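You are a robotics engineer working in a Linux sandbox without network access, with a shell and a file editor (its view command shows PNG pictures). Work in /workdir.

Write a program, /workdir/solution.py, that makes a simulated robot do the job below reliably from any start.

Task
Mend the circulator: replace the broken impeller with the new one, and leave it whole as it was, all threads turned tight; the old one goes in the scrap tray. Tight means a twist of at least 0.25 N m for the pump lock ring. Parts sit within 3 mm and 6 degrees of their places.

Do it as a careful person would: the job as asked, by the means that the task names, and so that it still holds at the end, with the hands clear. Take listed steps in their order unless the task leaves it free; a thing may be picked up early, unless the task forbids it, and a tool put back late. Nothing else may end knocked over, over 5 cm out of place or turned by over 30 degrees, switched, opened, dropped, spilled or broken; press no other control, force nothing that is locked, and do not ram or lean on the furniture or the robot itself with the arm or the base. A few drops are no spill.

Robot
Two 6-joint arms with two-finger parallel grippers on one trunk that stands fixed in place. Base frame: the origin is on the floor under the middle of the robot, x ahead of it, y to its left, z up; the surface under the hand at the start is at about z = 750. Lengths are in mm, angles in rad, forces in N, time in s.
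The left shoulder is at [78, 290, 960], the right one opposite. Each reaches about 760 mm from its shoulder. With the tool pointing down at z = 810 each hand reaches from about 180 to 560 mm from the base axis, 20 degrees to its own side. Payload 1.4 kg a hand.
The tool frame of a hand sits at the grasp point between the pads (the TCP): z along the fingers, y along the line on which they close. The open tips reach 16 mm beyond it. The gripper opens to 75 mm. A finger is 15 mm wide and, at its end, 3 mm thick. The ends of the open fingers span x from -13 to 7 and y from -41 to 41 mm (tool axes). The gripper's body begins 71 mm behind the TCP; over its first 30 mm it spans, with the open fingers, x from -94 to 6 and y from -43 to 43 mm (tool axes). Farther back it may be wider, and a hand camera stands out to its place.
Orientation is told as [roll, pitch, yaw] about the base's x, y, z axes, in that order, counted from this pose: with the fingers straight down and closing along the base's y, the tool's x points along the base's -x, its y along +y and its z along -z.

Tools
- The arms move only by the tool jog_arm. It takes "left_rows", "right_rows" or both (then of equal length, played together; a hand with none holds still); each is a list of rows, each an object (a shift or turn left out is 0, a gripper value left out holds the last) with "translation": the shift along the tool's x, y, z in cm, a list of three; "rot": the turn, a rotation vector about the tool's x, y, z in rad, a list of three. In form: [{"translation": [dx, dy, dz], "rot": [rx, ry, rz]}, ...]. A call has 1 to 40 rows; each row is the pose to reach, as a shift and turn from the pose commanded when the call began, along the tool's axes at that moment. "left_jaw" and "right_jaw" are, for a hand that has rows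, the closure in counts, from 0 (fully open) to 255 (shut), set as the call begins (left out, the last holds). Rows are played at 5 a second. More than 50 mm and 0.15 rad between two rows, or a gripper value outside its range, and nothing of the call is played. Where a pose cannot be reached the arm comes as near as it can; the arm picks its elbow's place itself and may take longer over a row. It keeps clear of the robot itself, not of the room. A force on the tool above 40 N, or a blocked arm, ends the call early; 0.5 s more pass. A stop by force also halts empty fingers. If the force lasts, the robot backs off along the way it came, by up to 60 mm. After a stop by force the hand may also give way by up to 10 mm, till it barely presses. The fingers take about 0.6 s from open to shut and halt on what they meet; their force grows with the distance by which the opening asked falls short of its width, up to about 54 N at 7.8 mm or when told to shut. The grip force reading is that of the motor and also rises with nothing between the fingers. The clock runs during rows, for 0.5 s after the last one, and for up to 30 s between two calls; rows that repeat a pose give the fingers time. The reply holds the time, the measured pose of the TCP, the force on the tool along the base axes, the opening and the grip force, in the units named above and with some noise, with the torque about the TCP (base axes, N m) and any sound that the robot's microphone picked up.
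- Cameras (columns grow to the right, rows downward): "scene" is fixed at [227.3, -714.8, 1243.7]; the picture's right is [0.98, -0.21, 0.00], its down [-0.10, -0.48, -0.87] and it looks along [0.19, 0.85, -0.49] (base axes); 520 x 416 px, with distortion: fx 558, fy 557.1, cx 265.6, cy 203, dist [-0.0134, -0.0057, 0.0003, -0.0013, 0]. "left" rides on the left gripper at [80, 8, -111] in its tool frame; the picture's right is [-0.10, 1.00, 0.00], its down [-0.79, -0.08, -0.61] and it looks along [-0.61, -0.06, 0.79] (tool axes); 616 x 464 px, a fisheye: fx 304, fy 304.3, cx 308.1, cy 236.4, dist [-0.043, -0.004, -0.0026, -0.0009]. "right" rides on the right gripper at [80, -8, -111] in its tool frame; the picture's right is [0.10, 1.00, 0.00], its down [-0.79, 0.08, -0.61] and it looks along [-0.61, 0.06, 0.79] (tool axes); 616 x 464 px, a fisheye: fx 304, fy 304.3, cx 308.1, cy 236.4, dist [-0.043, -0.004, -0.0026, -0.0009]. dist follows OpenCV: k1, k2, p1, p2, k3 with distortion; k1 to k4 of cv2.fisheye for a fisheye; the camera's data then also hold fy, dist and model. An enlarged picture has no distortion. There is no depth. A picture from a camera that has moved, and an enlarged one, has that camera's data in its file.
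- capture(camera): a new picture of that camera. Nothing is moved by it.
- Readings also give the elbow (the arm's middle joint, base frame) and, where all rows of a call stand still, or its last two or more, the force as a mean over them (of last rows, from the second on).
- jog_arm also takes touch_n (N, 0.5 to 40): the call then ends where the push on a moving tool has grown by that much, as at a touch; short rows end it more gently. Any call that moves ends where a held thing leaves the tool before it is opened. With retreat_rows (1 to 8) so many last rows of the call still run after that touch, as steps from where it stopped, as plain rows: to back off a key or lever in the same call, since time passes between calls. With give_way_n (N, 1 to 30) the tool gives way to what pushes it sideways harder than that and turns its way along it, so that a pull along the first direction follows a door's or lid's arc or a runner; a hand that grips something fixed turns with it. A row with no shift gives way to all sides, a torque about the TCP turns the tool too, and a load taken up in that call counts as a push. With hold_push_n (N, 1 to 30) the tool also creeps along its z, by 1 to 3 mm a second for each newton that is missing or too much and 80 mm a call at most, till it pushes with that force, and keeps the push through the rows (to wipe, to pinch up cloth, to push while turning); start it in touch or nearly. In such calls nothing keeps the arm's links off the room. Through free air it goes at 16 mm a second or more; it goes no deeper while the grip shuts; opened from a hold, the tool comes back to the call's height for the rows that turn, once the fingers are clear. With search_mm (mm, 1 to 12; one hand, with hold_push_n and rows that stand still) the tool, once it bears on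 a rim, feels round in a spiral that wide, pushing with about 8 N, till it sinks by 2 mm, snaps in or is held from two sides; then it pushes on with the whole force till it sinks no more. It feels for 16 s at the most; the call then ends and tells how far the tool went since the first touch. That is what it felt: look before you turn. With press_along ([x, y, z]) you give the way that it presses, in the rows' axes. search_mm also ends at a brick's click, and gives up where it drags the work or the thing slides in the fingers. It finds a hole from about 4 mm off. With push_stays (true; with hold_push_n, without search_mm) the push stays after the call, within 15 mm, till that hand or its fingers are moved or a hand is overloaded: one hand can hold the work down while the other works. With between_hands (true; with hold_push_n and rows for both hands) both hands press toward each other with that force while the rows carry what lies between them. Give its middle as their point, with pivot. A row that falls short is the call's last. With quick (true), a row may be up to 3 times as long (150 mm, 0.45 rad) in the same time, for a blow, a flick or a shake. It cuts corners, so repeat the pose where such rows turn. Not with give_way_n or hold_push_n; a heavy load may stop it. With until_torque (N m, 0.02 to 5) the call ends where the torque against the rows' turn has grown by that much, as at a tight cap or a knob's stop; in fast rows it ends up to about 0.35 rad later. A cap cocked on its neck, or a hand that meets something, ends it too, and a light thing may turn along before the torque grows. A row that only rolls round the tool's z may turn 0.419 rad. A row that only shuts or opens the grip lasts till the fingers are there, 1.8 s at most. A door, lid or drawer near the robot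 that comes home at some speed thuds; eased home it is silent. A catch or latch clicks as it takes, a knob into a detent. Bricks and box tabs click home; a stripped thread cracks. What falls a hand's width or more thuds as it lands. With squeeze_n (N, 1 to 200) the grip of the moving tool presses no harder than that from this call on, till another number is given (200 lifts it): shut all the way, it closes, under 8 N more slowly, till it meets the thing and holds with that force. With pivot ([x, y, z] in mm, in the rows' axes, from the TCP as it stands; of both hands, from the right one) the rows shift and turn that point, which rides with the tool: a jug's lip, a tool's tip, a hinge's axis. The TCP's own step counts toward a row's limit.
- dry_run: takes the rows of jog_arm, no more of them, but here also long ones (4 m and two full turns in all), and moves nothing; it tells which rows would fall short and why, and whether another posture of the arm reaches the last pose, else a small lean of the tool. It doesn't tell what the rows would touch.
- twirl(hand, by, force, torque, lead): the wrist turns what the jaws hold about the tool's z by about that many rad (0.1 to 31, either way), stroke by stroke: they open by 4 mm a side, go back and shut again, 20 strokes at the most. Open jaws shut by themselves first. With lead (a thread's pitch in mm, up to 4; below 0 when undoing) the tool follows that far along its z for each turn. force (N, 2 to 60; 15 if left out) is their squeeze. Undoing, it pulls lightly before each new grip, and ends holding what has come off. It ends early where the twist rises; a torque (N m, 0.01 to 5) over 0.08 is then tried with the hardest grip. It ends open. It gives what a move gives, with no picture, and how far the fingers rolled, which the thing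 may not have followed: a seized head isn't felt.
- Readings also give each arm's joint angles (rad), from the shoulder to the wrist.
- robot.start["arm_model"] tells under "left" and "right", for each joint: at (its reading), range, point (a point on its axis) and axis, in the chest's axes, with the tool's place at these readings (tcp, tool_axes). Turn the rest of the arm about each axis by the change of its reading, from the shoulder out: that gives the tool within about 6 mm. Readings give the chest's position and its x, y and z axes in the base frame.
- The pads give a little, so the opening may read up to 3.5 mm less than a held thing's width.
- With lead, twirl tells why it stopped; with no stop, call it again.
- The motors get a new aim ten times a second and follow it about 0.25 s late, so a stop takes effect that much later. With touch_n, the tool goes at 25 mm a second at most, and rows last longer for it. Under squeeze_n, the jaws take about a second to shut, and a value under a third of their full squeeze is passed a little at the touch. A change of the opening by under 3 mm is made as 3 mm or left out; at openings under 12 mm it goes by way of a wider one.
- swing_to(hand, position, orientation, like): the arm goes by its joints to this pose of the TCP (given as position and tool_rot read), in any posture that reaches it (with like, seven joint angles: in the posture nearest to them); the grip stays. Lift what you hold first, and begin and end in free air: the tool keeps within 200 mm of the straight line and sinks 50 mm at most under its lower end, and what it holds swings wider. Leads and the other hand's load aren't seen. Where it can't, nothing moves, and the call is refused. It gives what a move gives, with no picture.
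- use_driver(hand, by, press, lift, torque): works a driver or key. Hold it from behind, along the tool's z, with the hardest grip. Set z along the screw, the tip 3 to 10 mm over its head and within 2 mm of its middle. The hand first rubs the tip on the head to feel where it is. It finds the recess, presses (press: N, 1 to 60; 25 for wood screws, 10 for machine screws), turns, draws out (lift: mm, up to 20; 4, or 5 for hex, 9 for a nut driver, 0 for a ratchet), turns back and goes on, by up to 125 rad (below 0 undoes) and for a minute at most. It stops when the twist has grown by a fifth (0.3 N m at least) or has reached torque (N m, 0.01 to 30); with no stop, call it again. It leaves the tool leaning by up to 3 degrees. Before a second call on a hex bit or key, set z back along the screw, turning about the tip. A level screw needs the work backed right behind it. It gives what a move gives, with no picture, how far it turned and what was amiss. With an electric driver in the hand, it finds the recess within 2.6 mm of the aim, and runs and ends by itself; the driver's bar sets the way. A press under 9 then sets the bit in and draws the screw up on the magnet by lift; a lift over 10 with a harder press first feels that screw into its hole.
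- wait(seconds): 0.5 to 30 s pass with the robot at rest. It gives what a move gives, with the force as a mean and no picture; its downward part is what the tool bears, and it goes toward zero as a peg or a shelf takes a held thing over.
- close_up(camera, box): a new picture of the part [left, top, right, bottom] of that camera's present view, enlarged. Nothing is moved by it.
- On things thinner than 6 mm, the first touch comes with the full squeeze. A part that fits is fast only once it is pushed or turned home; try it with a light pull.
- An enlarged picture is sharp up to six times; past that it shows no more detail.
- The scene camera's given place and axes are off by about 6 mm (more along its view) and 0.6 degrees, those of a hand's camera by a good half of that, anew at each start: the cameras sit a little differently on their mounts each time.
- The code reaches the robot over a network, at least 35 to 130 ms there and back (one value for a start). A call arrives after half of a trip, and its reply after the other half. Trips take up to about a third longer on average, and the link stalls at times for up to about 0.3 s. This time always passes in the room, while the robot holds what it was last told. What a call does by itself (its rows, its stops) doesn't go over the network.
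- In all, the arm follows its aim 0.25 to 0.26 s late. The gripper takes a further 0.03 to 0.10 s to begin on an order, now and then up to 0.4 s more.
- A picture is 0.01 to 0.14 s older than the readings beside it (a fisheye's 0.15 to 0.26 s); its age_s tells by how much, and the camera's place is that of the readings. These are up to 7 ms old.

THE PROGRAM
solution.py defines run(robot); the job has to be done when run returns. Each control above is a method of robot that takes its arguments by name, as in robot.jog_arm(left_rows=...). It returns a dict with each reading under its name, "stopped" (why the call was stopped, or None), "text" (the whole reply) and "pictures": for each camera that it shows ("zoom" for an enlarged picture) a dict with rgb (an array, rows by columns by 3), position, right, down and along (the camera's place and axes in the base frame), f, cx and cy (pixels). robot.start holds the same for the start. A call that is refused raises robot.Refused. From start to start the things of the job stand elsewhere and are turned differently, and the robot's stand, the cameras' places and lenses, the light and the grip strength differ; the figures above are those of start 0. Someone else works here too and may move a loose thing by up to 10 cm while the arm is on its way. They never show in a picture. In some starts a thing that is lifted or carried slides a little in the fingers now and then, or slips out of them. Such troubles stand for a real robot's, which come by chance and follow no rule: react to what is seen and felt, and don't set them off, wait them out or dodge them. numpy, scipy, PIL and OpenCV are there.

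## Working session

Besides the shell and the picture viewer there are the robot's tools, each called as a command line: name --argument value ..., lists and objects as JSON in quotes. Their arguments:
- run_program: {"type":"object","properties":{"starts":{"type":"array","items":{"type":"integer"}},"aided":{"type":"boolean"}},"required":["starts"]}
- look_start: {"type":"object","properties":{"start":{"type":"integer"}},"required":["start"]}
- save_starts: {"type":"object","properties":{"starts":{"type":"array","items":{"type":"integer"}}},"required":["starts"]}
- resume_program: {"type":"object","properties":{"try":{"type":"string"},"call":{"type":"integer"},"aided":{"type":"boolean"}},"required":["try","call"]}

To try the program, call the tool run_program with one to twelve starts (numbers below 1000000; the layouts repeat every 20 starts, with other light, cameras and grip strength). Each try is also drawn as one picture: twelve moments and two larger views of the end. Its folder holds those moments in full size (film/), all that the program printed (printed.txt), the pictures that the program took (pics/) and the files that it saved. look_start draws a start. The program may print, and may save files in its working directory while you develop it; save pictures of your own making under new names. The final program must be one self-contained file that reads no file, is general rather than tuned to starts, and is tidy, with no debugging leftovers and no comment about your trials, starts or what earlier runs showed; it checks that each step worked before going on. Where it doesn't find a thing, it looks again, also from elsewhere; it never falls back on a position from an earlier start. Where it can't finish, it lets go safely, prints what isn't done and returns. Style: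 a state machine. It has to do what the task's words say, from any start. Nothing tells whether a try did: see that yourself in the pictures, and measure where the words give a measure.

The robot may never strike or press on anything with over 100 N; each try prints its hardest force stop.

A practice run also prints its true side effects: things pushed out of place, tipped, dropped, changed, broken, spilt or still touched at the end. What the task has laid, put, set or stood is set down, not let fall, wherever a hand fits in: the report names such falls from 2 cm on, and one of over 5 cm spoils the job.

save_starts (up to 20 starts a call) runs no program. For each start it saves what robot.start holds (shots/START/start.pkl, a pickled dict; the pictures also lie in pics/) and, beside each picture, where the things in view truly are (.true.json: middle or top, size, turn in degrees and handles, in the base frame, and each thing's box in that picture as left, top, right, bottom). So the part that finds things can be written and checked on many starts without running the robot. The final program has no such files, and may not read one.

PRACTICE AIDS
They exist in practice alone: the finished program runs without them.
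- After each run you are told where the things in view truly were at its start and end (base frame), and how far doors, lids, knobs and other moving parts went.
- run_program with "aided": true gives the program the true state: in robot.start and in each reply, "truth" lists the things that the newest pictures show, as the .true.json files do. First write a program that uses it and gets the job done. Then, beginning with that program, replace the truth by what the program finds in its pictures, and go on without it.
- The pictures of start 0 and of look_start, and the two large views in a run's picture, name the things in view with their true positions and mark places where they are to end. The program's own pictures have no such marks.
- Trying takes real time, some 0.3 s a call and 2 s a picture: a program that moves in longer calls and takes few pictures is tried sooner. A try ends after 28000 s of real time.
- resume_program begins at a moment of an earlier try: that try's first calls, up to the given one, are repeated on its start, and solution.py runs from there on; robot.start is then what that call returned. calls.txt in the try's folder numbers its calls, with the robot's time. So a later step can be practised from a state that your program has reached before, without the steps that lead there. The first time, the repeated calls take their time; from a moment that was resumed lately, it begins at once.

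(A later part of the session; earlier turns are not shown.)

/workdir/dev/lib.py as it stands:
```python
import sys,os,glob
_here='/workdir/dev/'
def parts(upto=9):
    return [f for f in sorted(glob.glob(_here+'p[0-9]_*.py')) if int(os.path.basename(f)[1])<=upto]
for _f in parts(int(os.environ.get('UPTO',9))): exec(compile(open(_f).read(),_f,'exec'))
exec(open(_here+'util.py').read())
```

```bash
cd /workdir; cat dev/p5_hand.py dev/p6_bench.py; cat /tmp/t4.py; cat dev/util.py
```

```text
# ---------------------------------------------------------------- the hands

WRIST = np.array([-44.0, 0.0, -166.5])
FULL_OPENING = 75.0


class Trouble(Exception):
    """A step did not go as it should."""


class Hand:
    """An arm with its gripper and camera. Its poses are true ones: the readings with their error taken out."""

    def __init__(self, robot, side):
        self.robot, self.side, self.reply = robot, side, robot.start
        self.offset, self.twist = np.zeros(3), np.eye(3)
        self.mount = self.given_mount = inverse(self.reading) @ View(robot.start['pictures'][side]).pose
        self.held = self.grasp = None
        self.anchored = False
        chest = frame(robot.start['chest position'], np.transpose(robot.start['chest axes']))
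        joints = apply(chest, robot.start['arm_model'][side]['point'])
        self.base = np.r_[joints[0, :2], joints[1, 2]]

    def sense(self, name):
        return self.reply[f'{self.side}_{name}']

    @property
    def reading(self):
        return frame(self.sense('position'), Rotation.from_euler('xyz', self.sense('tool_rot')).as_matrix() @ TOOL_DOWN)

    @property
    def pose(self):
        return self.corrected(self.reading)

    @property
    def gap(self):
        return self.sense('finger_gap')

    def corrected(self, reading):
        return frame(self.offset) @ turned(reading, self.twist, apply(reading, WRIST))

    def uncorrected(self, pose):
        return frame(-self.offset) @ turned(pose, self.twist.T, apply(pose, WRIST))

    def learn(self, view, camera):
        """Takes camera as the true pose from which the view was taken."""
        reading, pose = view.pose @ inverse(self.given_mount), camera @ inverse(self.mount)
        self.twist = pose[:3, :3] @ reading[:3, :3].T
        self.offset = apply(pose, WRIST) - apply(reading, WRIST)
        self.anchored = True

    def camera(self, view):
        return self.corrected(view.pose @ inverse(self.given_mount)) @ self.mount

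    def leeway(self, pose):
        """How far (rad) the joints are from their nearest stop with the tool at this pose."""
        reading = self.uncorrected(pose)
        wrist = apply(reading, WRIST) - self.base
        outward = unit(wrist * [1, 1, 0])
        pitch = np.arctan2(reading[:3, 2] @ outward, -reading[2, 2])
        out, up = norm(wrist[:2]) - 20 - 74 * np.sin(pitch), wrist[2] + 74 * np.cos(pitch)
        span = np.hypot(out, up)
        cosine = (span ** 2 + 252.2 ** 2 - 264 ** 2) / (2 * span * 252.2)
        if abs(cosine) >= 1:
            return -1.0
        flex = np.pi / 2 - 0.24 + np.arctan2(up, out) - np.arccos(cosine) - pitch
        roll = angle_between(-reading[:3, 0], outward * np.cos(pitch) + UP * np.sin(pitch))
        return min(1.536 - abs(flex), 2.06 - roll, np.arccos(cosine) - 0.1)

    def jog(self, poses, gap=None, **options):
        """Plays the poses as rows and tells whether they were stopped early."""
        steps = [inverse(self.reading) @ self.uncorrected(pose) for pose in poses]
        options[self.side + '_rows'] = [
            {'translation': (step[:3, 3] / 10).tolist(), 'rot': rotvec(step[:3, :3]).tolist()} for step in steps]
        if gap is not None:
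            options[self.side + '_jaw'] = int(round(255 * (1 - min(gap / FULL_OPENING, 1))))
        self.reply = self.robot.jog_arm(**options)
        dev_call(self, poses[-1], options)  # dev
        return bool(self.reply['stopped'])

    def move(self, *targets, stride=25.0, **options):
        """Goes along straight lines through the targets; tells whether it was stopped early."""
        poses = [self.pose]
        for target in targets:
            start = poses[-1]
            shift, turn = target[:3, 3] - start[:3, 3], rotvec(target[:3, :3] @ start[:3, :3].T)
            count = int(max(norm(shift) / stride, norm(turn) / 0.13)) + 1
            poses += [frame(start[:3, 3] + share * shift, rotation(share * turn) @ start[:3, :3])
                      for share in np.arange(1, count + 1) / count]
        poses = poses[1:] + poses[-1:]
        return any(self.jog(poses[row:row + 40], **options) for row in range(0, len(poses), 40))

    def settle(self, target, tolerance=0.7, tries=4):
        """Moves again and again until the arm's lag is made good."""
        for _ in range(tries):
            miss = inverse(self.pose) @ target
            if norm(miss[:3, 3]) < tolerance and norm(rotvec(miss[:3, :3])) < 0.015 * tolerance:
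                break
            self.move(target)

    def set_gap(self, gap, squeeze=200):
        self.jog([self.pose] * 3, gap, squeeze_n=squeeze)

    def picture(self, points=None):
        """The camera's whole view, or the part of it around these points enlarged."""
        if points is None:
            reply = self.robot.capture(camera=self.side)
            dev_truth(reply)  # dev
            return View(reply['pictures'][self.side])
        whole = View(self.robot.start['pictures'][self.side])
        pixels = whole.project(apply(inverse(self.pose @ self.mount), points))
        half = np.clip(np.ptp(pixels, axis=0).max() / 2 + 12, 52, 170)
        middle = np.clip((pixels.min(0) + pixels.max(0)) / 2, half, whole.size - half)
        box = [int(edge) for edge in (*(middle - half), *(middle + half))]
        reply = self.robot.close_up(camera=self.side, box=box)
        dev_truth(reply)  # dev
        return View(reply['pictures']['zoom'])

    def calibrate(self, view):
        """Finds how the camera sits on the gripper from the outline of the open fingers."""
        lines = finger_lines(self.gap)
        guesses = [frame((0, 0, depth)) @ inverse(self.given_mount) for depth in range(-12, 13, 3)]
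        _, guess = max((view.shifted(lines, guess, (), 14) for guess in guesses), key=first)
        fit = view.fit(lines, guess, (), (5, 0.002), 4)
        if fit.share > 0.7:
            self.mount = inverse(fit.pose)
        dev('calibrate', self.side, fit.share, (self.given_mount @ fit.pose)[:3, 3])  # dev
        return fit.share > 0.7
# ---------------------------------------------------------------- what is known of the bench

class Bench:
    """Keeps track of the things on the table, by the hands' pictures. The pump anchors all poses."""

    def __init__(self):
        self.pump, self.tray = make_pump(), make_tray()
        self.ring, self.cover = make_ring(), make_cover()
        self.old = make_impeller('old impeller', ANY, YELLOW)
        self.new = make_impeller('new impeller', LIGHT, LIGHT)
        self.things = [self.pump, self.tray, self.ring, self.cover, self.old, self.new]
        self.fitted = [self.old, self.cover, self.ring]
        self.bare = np.zeros(GRID.shape[:2], bool)

    def seat(self, part, height=0.0):
        return frame(self.pump.pose[:3, 3] + (part.seat + height) * UP)

    def astray(self, part):
        """How far the part is from its seat: sideways, upward and in tilt."""
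        miss = part.pose[:3, 3] - self.seat(part)[:3, 3]
        return norm(miss[:2]), miss[2], angle_between(part.pose[:3, 2], UP)

    def on_pump(self, part, pump):
        """Where a fitted part is if the pump has this pose."""
        return raised(pump, part.seat) if part.pose is None else pump @ inverse(self.pump.pose) @ part.pose

    def screens(self, hand, view, thing=None, pose=None):
        """What may hide a thing at this pose: solids with their poses, all in the camera's frame."""
        to_camera = inverse(hand.camera(view))
        groups = [(gripper_solids(hand.gap), inverse(hand.mount))]
        for other in self.things:
            if other is thing or other is self.tray:
                continue
            if other is hand.held:
                groups.append((other.solids, inverse(hand.mount) @ hand.grasp))
            elif other in self.fitted and thing is self.pump:
                groups.append((other.solids, pose @ self.on_pump(other, np.eye(4))))
            elif other.pose is not None:
                groups.append((other.solids, to_camera @ other.pose))
        return groups

    def match(self, hand, view, thing, guesses, reach, slack):
        """The best fit of a thing near the guesses, which are poses in the camera's frame."""
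        def screens(pose):
            return self.screens(hand, view, thing, pose)

        def refined(pose):
            fit = view.fit(thing.solids, pose, screens(pose), slack)
            return fit.share * min(fit.count / 40, 1), fit

        ranked = sorted((view.shifted(thing.solids, guess, screens(guess), reach) for guess in guesses), key=first)
        fit = max((refined(pose) for _, pose in ranked[-4:]), key=first, default=(0, None))[1]
        dev_fit(view, thing, fit)  # dev
        return fit if fit and fit.share > 0.62 and fit.count > 25 else None

    def note(self, hand, view, thing, fit):
        pose = hand.camera(view) @ fit.pose
        if thing is self.pump:
            self.anchor(hand, view, pose)
        elif thing is self.tray:
            thing.pose = pose
        else:
            thing.pose = standing(pose[:3, 3], pose[:3, 2])
            if thing is hand.held:
                hand.grasp = hand.mount @ fit.pose

    def anchor(self, hand, view, seen):
        """Corrects the hand's readings by where the pump is seen, unless it is the pump that has moved."""
        camera, pump = hand.camera(view), self.pump
        level = turned(seen, aligning(seen[:3, 2], UP), apply(camera @ inverse(hand.mount), WRIST))
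        level[2, 3] = TABLE
        if pump.pose is None or hand.anchored and norm(apply(level @ inverse(pump.pose), pump.corners())
                                                      - pump.corners()).max() > 15:
            dev('pump placed', level[:3, 3], np.degrees(rotvec(level[:3, :3])))  # dev
            for part in self.fitted:
                pose = self.on_pump(part, level)
                part.pose = standing(pose[:3, 3], pose[:3, 2])
            pump.pose = level
        hand.learn(view, pump.pose @ inverse(seen) @ camera)

    def track(self, hand, view, thing):
        """Looks for a thing where it is expected; tells whether it is there."""
        if thing is hand.held:
            guess = inverse(hand.mount) @ hand.grasp
        else:
            guess = inverse(hand.camera(view)) @ thing.pose
        for reach in (5, 20):
            fit = self.match(hand, view, thing, [guess], reach, (reach, 0.06))
            if fit:
                self.note(hand, view, thing, fit)
                return True
        return False

    def spot(self, hand, view, thing):
        """Looks for a thing all over the table; tells whether it was found."""
        camera = hand.camera(view)
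        colour, patch, radius = thing.beacon
        tones, shown = view.from_above(camera, TABLE + patch[2])
        tone = tones[..., colour]
        blobs = cv2.GaussianBlur(tone, (0, 0), 0.5 * radius / CELL) - cv2.GaussianBlur(tone, (0, 0), radius / CELL)
        peaks = shown & (blobs == cv2.dilate(blobs, np.ones((9, 9))))
        places = GRID[peaks][np.argsort(-blobs[peaks])] + (TABLE + patch[2]) * UP
        if isinstance(thing, Part):
            places, yaws = places[:25], [0.0]
        else:
            places, yaws = places[:5], np.arange(0, 2 * np.pi, np.pi / 14)
        guesses = [inverse(camera) @ frame(place, rotation(yaw * UP)) @ frame(-np.array(patch))
                   for place in places for yaw in yaws]
        fit = self.match(hand, view, thing, guesses, 14, (10, 0.05) if hand.anchored else (30, 0.1))
        if fit:
            self.note(hand, view, thing, fit)
        return bool(fit)

    def map_table(self, hand, view):
        """Notes which cells of the grid show nothing but the table's top."""
        camera = hand.camera(view)
        tones, shown = view.from_above(camera, TABLE)
        points = apply(inverse(camera), GRID.reshape(-1, 3) + TABLE * UP)
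        seen = shown & ~hidden(points, self.screens(hand, view)).reshape(shown.shape)
        seen = cv2.erode(seen.astype(np.uint8), np.ones((5, 5))) > 0
        if seen.sum() < 200:
            return
        light = tones[..., LIGHT]
        table = np.median(tones[seen & (light >= np.percentile(light[seen], 70))], axis=0)
        change = tones - table
        smooth = np.hypot(*np.gradient(light)) < 0.3
        plain = smooth & (change[..., LIGHT] > -3.5) & (np.abs(change[..., [BLUE, RED]]).max(-1) < 0.6)
        self.bare = np.where(seen, plain, self.bare)

    def room(self, part):
        """For each cell, how far the bare table reaches around it, leaving out the part itself."""
        _, labels = cv2.connectedComponents(self.bare.astype(np.uint8), connectivity=4)
        beside_pump = self.bare & (norm(GRID[..., :2] - self.pump.pose[:2, 3]) < 130)
        room = CELL * cv2.distanceTransform(np.pad(np.isin(labels, labels[beside_pump]), 1).astype(np.uint8),
                                            cv2.DIST_L2, 5)[1:-1, 1:-1]
        for other in (self.ring, self.cover, self.old, self.new):
            if other is not part and other.pose is not None:
                room = np.minimum(room, norm(GRID[..., :2] - other.pose[:2, 3]) - other.size[0] / 2)
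        return room
exec(open('/workdir/dev/lib.py').read())
import time,types
DEV['save']=False
ims=[];maps=[]
for st in [int(a) for a in sys.argv[1:]]:
    robot=types.SimpleNamespace(start=start(st));B=Bench();T=truths(st);print('== start',st,[ (n,T[n]['centre'],T[n]['yaw']) for n in ('circulator motor','scrap tray','new impeller')])
    for side,n in (('left','003'),('right','011')):
        h=Hand(robot,side);v=View(load(f'/workdir/runs/015_start{st}/pics/{n}_{side}.png'));t0=time.time()
        h.calibrate(v)
        ok=B.spot(h,v,B.pump)
        if not ok: print('NO PUMP');ims.append(v.over);continue
        for t in (B.tray,B.new):
            if t.pose is None and B.spot(h,v,t): print('   found',t.name,t.pose[:3,3],np.degrees(rotvec(t.pose[:3,:3])))
        B.map_table(h,View(robot.start['pictures'][side]));B.map_table(h,v)
        print('   time %.1f'%(time.time()-t0),h.offset,np.degrees(rotvec(h.twist)));ims.append(v.over)
    r=B.room(B.ring);im=np.dstack([B.bare*120,B.bare*120+(r>45)*135,B.bare*120]).astype(np.uint8)
    ims.append(cv2.resize(im[::-1,::-1],(616,464),interpolation=cv2.INTER_NEAREST))
sheet(ims,3,'/tmp/m.png')
import json,cv2,numpy as np,pickle,glob
def load(path):
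    d=json.load(open(path[:-4]+'.json'))
    d={k:(np.array(v,float) if isinstance(v,list) else v) for k,v in d.items()}
    d['rgb']=cv2.imread(path)[...,::-1].copy()
    return d
def truths(i):
    T={}
    for cam in ['scene','left','right']:
        for t in json.load(open(f'/workdir/shots/{i}/pics/000_{cam}.true.json'))['things']: T[t['name']]=t
    return T
def start(i): return pickle.load(open(f'/workdir/shots/{i}/start.pkl','rb'))
def overlay(v,scale=2,crop=None,size=None,text=''):
    rows,now,normals,miss,matched,weight=v.debug
    im=cv2.resize(v.rgb.astype(np.uint8),None,fx=scale,fy=scale,interpolation=cv2.INTER_CUBIC)
    for p,k in zip(now,matched): cv2.circle(im,tuple(int(round(x)) for x in (p+.5)*scale-.5),1,(0,255,0) if k else (255,0,255),-1)
    if crop:
        c=((now.min(0)+now.max(0))/2*scale).astype(int);h=int(np.ptp(now,axis=0).max()*scale/2+crop)
        im=cv2.getRectSubPix(im,(2*h,2*h),(float(c[0]),float(c[1])))
    if size: im=cv2.resize(im,(size,size),interpolation=cv2.INTER_AREA)
    cv2.putText(im,text,(3,16),0,.55,(255,0,0),2)
    return im
def sheet(ims,cols,out='/tmp/m.png'):
    ims=list(ims)
    while len(ims)%cols: ims.append(np.zeros_like(ims[0]))
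    cv2.imwrite(out,np.vstack([np.hstack(ims[i:i+cols]) for i in range(0,len(ims),cols)])[...,::-1])
np.set_printoptions(precision=2,suppress=True,linewidth=200)
```

View /workdir/start0/pics/000_scene.png

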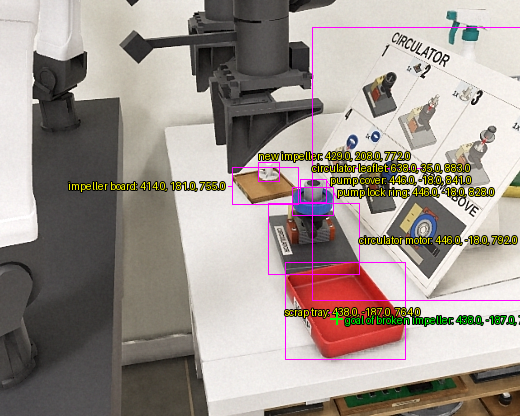

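```bash
cd /workdir; cat dev/x0.py dev/x3.py dev/x4.py dev/x5.py; cat shots/0/pics/000_scene.true.json | head -120
```

```text
class X:
    def __init__(s, robot):
        s.robot=robot; s.h=Hand(robot,'left'); s.r=Hand(robot,'right')
        s.pump=make_pump(); s.ring=make_ring(); s.cover=make_cover(); s.old=make_impeller('old'); s.new=make_impeller('new')
        dev_truth(robot.start)
    def things(s): return [s.pump,s.ring,s.cover,s.old,s.new]
    def fit(s,view,thing,reach=.05,slack=(8,.06)):
        h=s.h;cam=h.camera(view)
        if h.held: h.held.pose=cam@inverse(h.mount)@h.grasp
        others=[(gripper_solids(h.gap),inverse(h.mount))]+[(t.solids,inverse(cam)@t.pose) for t in s.things() if t is not thing and t.pose is not None]
        p=inverse(cam)@thing.pose
        if reach: p=view.shifted(thing.solids,p,others,reach)[0]
        F=view.fit(thing.solids,p,others,slack);dev_fit(view,thing.name,F)
        return F
    def look(s,part,pump=True,reach=.05):
        h=s.h
        if h.held: h.held.pose=h.pose@h.grasp
        pts=[apply(part.pose,[(x,y,z) for x in(-32,32) for y in (-32,32) for z in (0,30)])]
        if pump: pts.append(apply(s.pump.pose,[(x,y,10) for x in(-70,70) for y in (-55,55)]))
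        v=h.picture(np.vstack(pts))
        if pump:
            before=h.pose
            F=s.fit(v,s.pump,reach)
            if F.share>.6: h.learn(v,s.pump.pose@inverse(F.pose))
            dev('look pump',DEV['n'],F.share,F.count,F.spread,'changed',h.pose[:3,3]-before[:3,3],np.degrees(rotvec(h.pose[:3,:3]@before[:3,:3].T)))
        F=s.fit(v,part,.03 if pump else .08,(4,.08))
        if F.share>.5:
            part.pose=h.camera(v)@F.pose
            if h.held is part: h.grasp=h.mount@F.pose
        dev('look',part.name,DEV['n'],F.share,F.count,F.spread,'rel pump',part.pose[:3,3]-s.pump.pose[:3,3],'axis',np.degrees(part.pose[:2,2]),'in tool',(inverse(h.pose)@part.pose)[:3,3])
        dev_show()
    def at(s,part,yaw,lean,dz=0): return frame(part.pose[:3,3]+(part.hold+dz)*UP,tool_axes(yaw,lean))
    def seat(s,part,dz=0): return raised(s.pump.pose,part.seat+dz)
    def stroke(s,angle,step=.14,rise=PITCH,extra=0,**kw):
        h=s.h;n=int(abs(angle)/step)+1;P=h.pose
        poses=[raised(turned(P,rotation(a*UP),s.pump.pose[:3,3]),a*rise+extra) for a in np.arange(1,n+1)/n*angle]
        st=h.jog(poses+poses[-1:],**kw)
        return rotvec(h.pose[:3,:3]@P[:3,:3].T)[2]
def begin(robot):
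    s=X(robot);h=s.h
    t=DEV['truth']['circulator motor'];c=np.array(t['centre'])
    s.pump.pose=frame([c[0],c[1],750],rotation([0,0,np.radians(t['yaw'])]))
    for p in (s.ring,s.cover,s.old): p.pose=s.seat(p)
    t=DEV['truth']['new impeller'];s.new.pose=frame([*t['centre'][:2],758])
    s.r.move(frame([230,-330,1000],tool_axes(0)))
    h.move(frame([280,250,900],tool_axes(0)));h.calibrate()
    return s
def save(s):
    h=s.h
    pickle.dump(dict(off=h.offset,tw=h.twist,m=h.mount,gm=h.given_mount,poses=[t.pose for t in s.things()],held=h.held and h.held.name,grasp=h.grasp),open('state.pkl','wb'))

def restore(robot,blob):
    import base64
    d=pickle.loads(base64.b64decode(blob))
    if 'arm_model' not in robot.start: print('no arm model',robot.start.keys())
    if 'left' not in robot.start.get('pictures',{}) or robot.start['pictures']['left'].get('model')!='fisheye' or 1:
        robot.start['pictures']={k:robot.capture(camera=k)['pictures'][k] for k in ('left','right')}
    if 'left_position' not in robot.start: robot.start.update({k:v for k,v in robot.wait(seconds=.5).items() if k!='pictures'})
    s=X(robot);h=s.h
    h.offset,h.twist,h.mount,h.given_mount,h.grasp=d['off'],d['tw'],d['m'],d['gm'],d['grasp']
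    for t,p in zip(s.things(),d['poses']):
        t.pose=p
        if t.name==d['held']: h.held=t
    return s
BLOB=b'gASVSAYAAAAAAAB9lCiMA29mZpSMFm51bXB5Ll9jb3JlLm11bHRpYXJyYXmUjAxfcmVjb25zdHJ1Y3SUk5SMBW51bXB5lIwHbmRhcnJheZSTlEsAhZRDAWKUh5RSlChLAUsDhZRoBYwFZHR5cGWUk5SMAmY4lImIh5RSlChLA4wBPJROTk5K/////0r/////SwB0lGKJQxjAn9ne4DwfwESxR3KDUCHAANDG8A5847+UdJRijAJ0d5RoBGgHSwCFlGgJh5RSlChLAUsDSwOGlGgRiUNIVLGkAyH57z+JKEPqiJmKP529ZUwX4qO/aLZrs82gjb8EGG1UNvnvP0+tGCA+eqO/56wkgBydoz992E+4sr+jP2BtGtri8+8/lHSUYowBbZRoBGgHSwCFlGgJh5RSlChLAUsESwSGlGgRiUOA89Ni2Ux6uL8RZz76FDDpv52NtuS/f+O/cZ9myRg0UkASKmrXbdrvP49vWCVg4bK/4b/eXgQyr78Di9sVx0AcQC0dJ8EVuWg/TacEmZSY4793rXMZR0zpP7U6w3YlsFrAAAAAAAAAAAAAAAAAAAAAAAAAAAAAAAAAAAAAAAAA8D+UdJRijAJnbZRoBGgHSwCFlGgJh5RSlChLAUsESwSGlGgRiUOAZiAhByn/uL+WgV6Fxy7pv9obxVzMfuO/+mrugBv9U0Bk+kJo2NjvP1p19bjZiLO/7QqsT34zr7/QOLbZu0kfQPcOorivEFg/jfDfhrCX478V2jz1AE3pP+idjovNX1vAAAAAAAAAAAAAAAAAAAAAAAAAAAAAAAAAAAAAAAAA8D+UdJRijAVwb3Nlc5RdlChoBGgHSwCFlGgJh5RSlChLAUsESwSGlGgRiUOAy2JPTNQyv7+LPqIl8MLvPwAAAAAAAAAAAAAAAABQd0CLPqIl8MLvv8tiT0zUMr+/AAAAAAAAAIAAAAAAAAAQQAAAAAAAAACAAAAAAAAAAAD////////vPwAAAAAAcIdAAAAAAAAAAAAAAAAAAAAAAAAAAAAAAAAAAAAAAAAA8D+UdJRiaARoB0sAhZRoCYeUUpQoSwFLBEsEhpRoEYlDgN3gvMS4Lr6/uNXaBmDG7z+vHRnpZ02Gv+6qnXwGc3dA0+RIvrPF77/Pdm4UTTm+vyzVu/+M94+/QG7HPac08j8Y6RcvBjCRv7I9UmPuX4I/i67+JIT+7z/qevGhLgqLQAAAAAAAAAAAAAAAAAAAAAAAAAAAAAAAAAAAAAAAAPA/lHSUYmgEaAdLAIWUaAmHlFKUKEsBSwRLBIaUaBGJQ4DLYk9M1DK/v4s+oiXwwu8/AAAAAAAAAAAAAAAAAFB3QIs+oiXwwu+/y2JPTNQyv78AAAAAAAAAAAAAAAAAABBAAAAAAAAAAAAAAAAAAAAAAP///////+8/AAAAAADAiUAAAAAAAAAAAAAAAAAAAAAAAAAAAAAAAAAAAAAAAADwP5R0lGJoBGgHSwCFlGgJh5RSlChLAUsESwSGlGgRiUOAy2JPTNQyv7+LPqIl8MLvPwAAAAAAAAAAAAAAAABQd0CLPqIl8MLvv8tiT0zUMr+/AAAAAAAAAAAAAAAAAAAQQAAAAAAAAAAAAAAAAAAAAAD////////vPwAAAAAAcIlAAAAAAAAAAAAAAAAAAAAAAAAAAAAAAAAAAAAAAAAA8D+UdJRiaARoB0sAhZRoCYeUUpQoSwFLBEsEhpRoEYlDgAAAAAAAAPA/AAAAAAAAAAAAAAAAAAAAAAAAAAAAYHdAAAAAAAAAAAAAAAAAAADwPwAAAAAAAAAAAAAAAAAAaEAAAAAAAAAAAAAAAAAAAAAAAAAAAAAA8D8AAAAAALCHQAAAAAAAAAAAAAAAAAAAAAAAAAAAAAAAAAAAAAAAAPA/lHSUYmWMBGhlbGSUjAlsb2NrIHJpbmeUjAVncmFzcJRoBGgHSwCFlGgJh5RSlChLAUsESwSGlGgRiUOAcOJg9Fc47D/JdA79+7jbv/UuYH1l1Me/YPD5kgUSAEB9wirvHUjcv/ujQQmTtOy/VkCGFFj6eL8ARQ+db36RP0OEOI3CCcW/rg3cef1vtj8Dg2A4oXDvvwwikKsPtzFAAAAAAAAAAAAAAAAAAAAAAAAAAAAAAAAAAAAAAAAA8D+UdJRidS4='

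def run(robot):
    s=restore(robot,BLOB);h=s.h;ring=s.ring;lean=.2;y0,y1=-1.2,1.0
    def over(dz):
        P=h.pose@h.grasp
        return raised(frame(s.seat(ring)[:3,3]-P[:3,3])@turned(h.pose,aligning(P[:3,2],UP),P[:3,3]),dz)
    h.move(over(28));h.move(over(20));s.look(ring);h.move(over(16));h.move(over(14));s.look(ring)
    h.move(over(10),stride=2,touch_n=4);s.look(ring)
    h.move(over(4),stride=2,touch_n=4);s.look(ring)
    total=0
    for k in range(12):
        if k: h.set_gap(0)
        near=ring.pose[2,3]-750-70.5<1.2
        a=s.stroke(y0-y1,step=.06 if near else .14,until_torque=.3);total+=a;dev('total',total)
        stopped=h.reply['stopped']
        if k==0 or stopped: s.look(ring)
        if stopped:
            h.reply=robot.wait(seconds=1);dev(h.sense('torque'))
            for j in range(4): total+=s.stroke(-.03,.015);dev('total',total)
        h.set_gap(75);h.held=None;s.look(ring)
        if stopped: break
        s.stroke(y1-y0,rise=0);h.settle(s.at(ring,y1,lean,2),2,2)
    h.move(raised(h.pose,50));s.look(ring)
    save(s)
def run(robot):
    s=begin(robot);h=s.h;ring=s.ring;lean=.2;y0,y1=-1.2,.9
    h.move(s.at(ring,y1,lean,50));s.look(ring,reach=.14)
    h.move(s.at(ring,y1,lean,25));h.move(s.at(ring,y1,lean,12));h.move(s.at(ring,y1,lean,2));s.look(ring)
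    h.set_gap(0);total=0
    for j in range(26):
        total+=s.stroke(-.05,.025);dev('total',total,'Tz',h.sense('torque')[2])
        if j%6==5: s.look(ring)
    h.set_gap(75);s.look(ring)
import time
def run(robot):
    DEV['verbose']=False
    t0=time.time();print('wall',time.strftime('%H:%M:%S'))
    H=[Hand(robot,'left'),Hand(robot,'right')]
    for h,sg in zip(H,(1,-1)):
        h.calibrate();print(time.time()-t0)
        h.move(frame([300,140*sg,1000],tool_axes(0,.35)));print(time.time()-t0,h.reply['t'],h.leeway(h.pose))
        h.picture();print(time.time()-t0)
        h.calibrate()
        h.move(frame([250,330*sg,980],tool_axes(0,.1)));print(time.time()-t0,h.reply['t'],h.leeway(h.pose),h.sense('joint angles'))
        h.calibrate();h.picture()
    print('wall',time.strftime('%H:%M:%S'))
{"time_s": 0.0, "things": [{"name": "circulator motor", "centre": [446.0, -18.0, 792.0], "size": [150.0, 110.0, 84.0], "yaw": -93.0, "tilt": 0, "foot_top_z": [750.0, 834.0], "box": [268, 203, 359, 274]}, {"name": "new impeller", "centre": [429.0, 208.0, 772.0], "size": [39.0, 39.0, 28.0], "yaw": 146.0, "tilt": 0, "foot_top_z": [758.0, 786.0], "box": [258, 162, 279, 181]}, {"name": "pump cover", "centre": [446.0, -18.0, 841.0], "size": [52.0, 52.0, 34.0], "yaw": -93.0, "tilt": 0, "foot_top_z": [824.0, 858.0], "box": [300, 179, 326, 202]}, {"name": "pump lock ring", "centre": [446.0, -18.0, 828.0], "size": [60.0, 60.0, 16.0], "yaw": -93.0, "tilt": 0, "foot_top_z": [820.0, 837.0], "box": [292, 187, 333, 215]}, {"name": "scrap", "top": [438.0, -187.0, 754.0], "size": [134.0, 104.0], "yaw": -84.0}, {"name": "impeller board", "centre": [414.0, 181.0, 755.0], "size": [100.0, 90.0, 11.0], "yaw": -79.0, "tilt": 0, "foot_top_z": [750.0, 761.0], "box": [232, 167, 298, 204]}, {"name": "scrap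 tray", "centre": [438.0, -187.0, 764.0], "size": [140.0, 110.0, 28.0], "yaw": -84.0, "tilt": 0, "foot_top_z": [750.0, 778.0], "box": [285, 262, 405, 359]}, {"name": "circulator leaflet", "centre": [638.0, 35.0, 883.0], "size": [420.0, 193.0, 265.0], "yaw": -85.0, "tilt": 0, "foot_top_z": [750.0, 1015.0], "box": [312, 27, 532, 300]}]}
```

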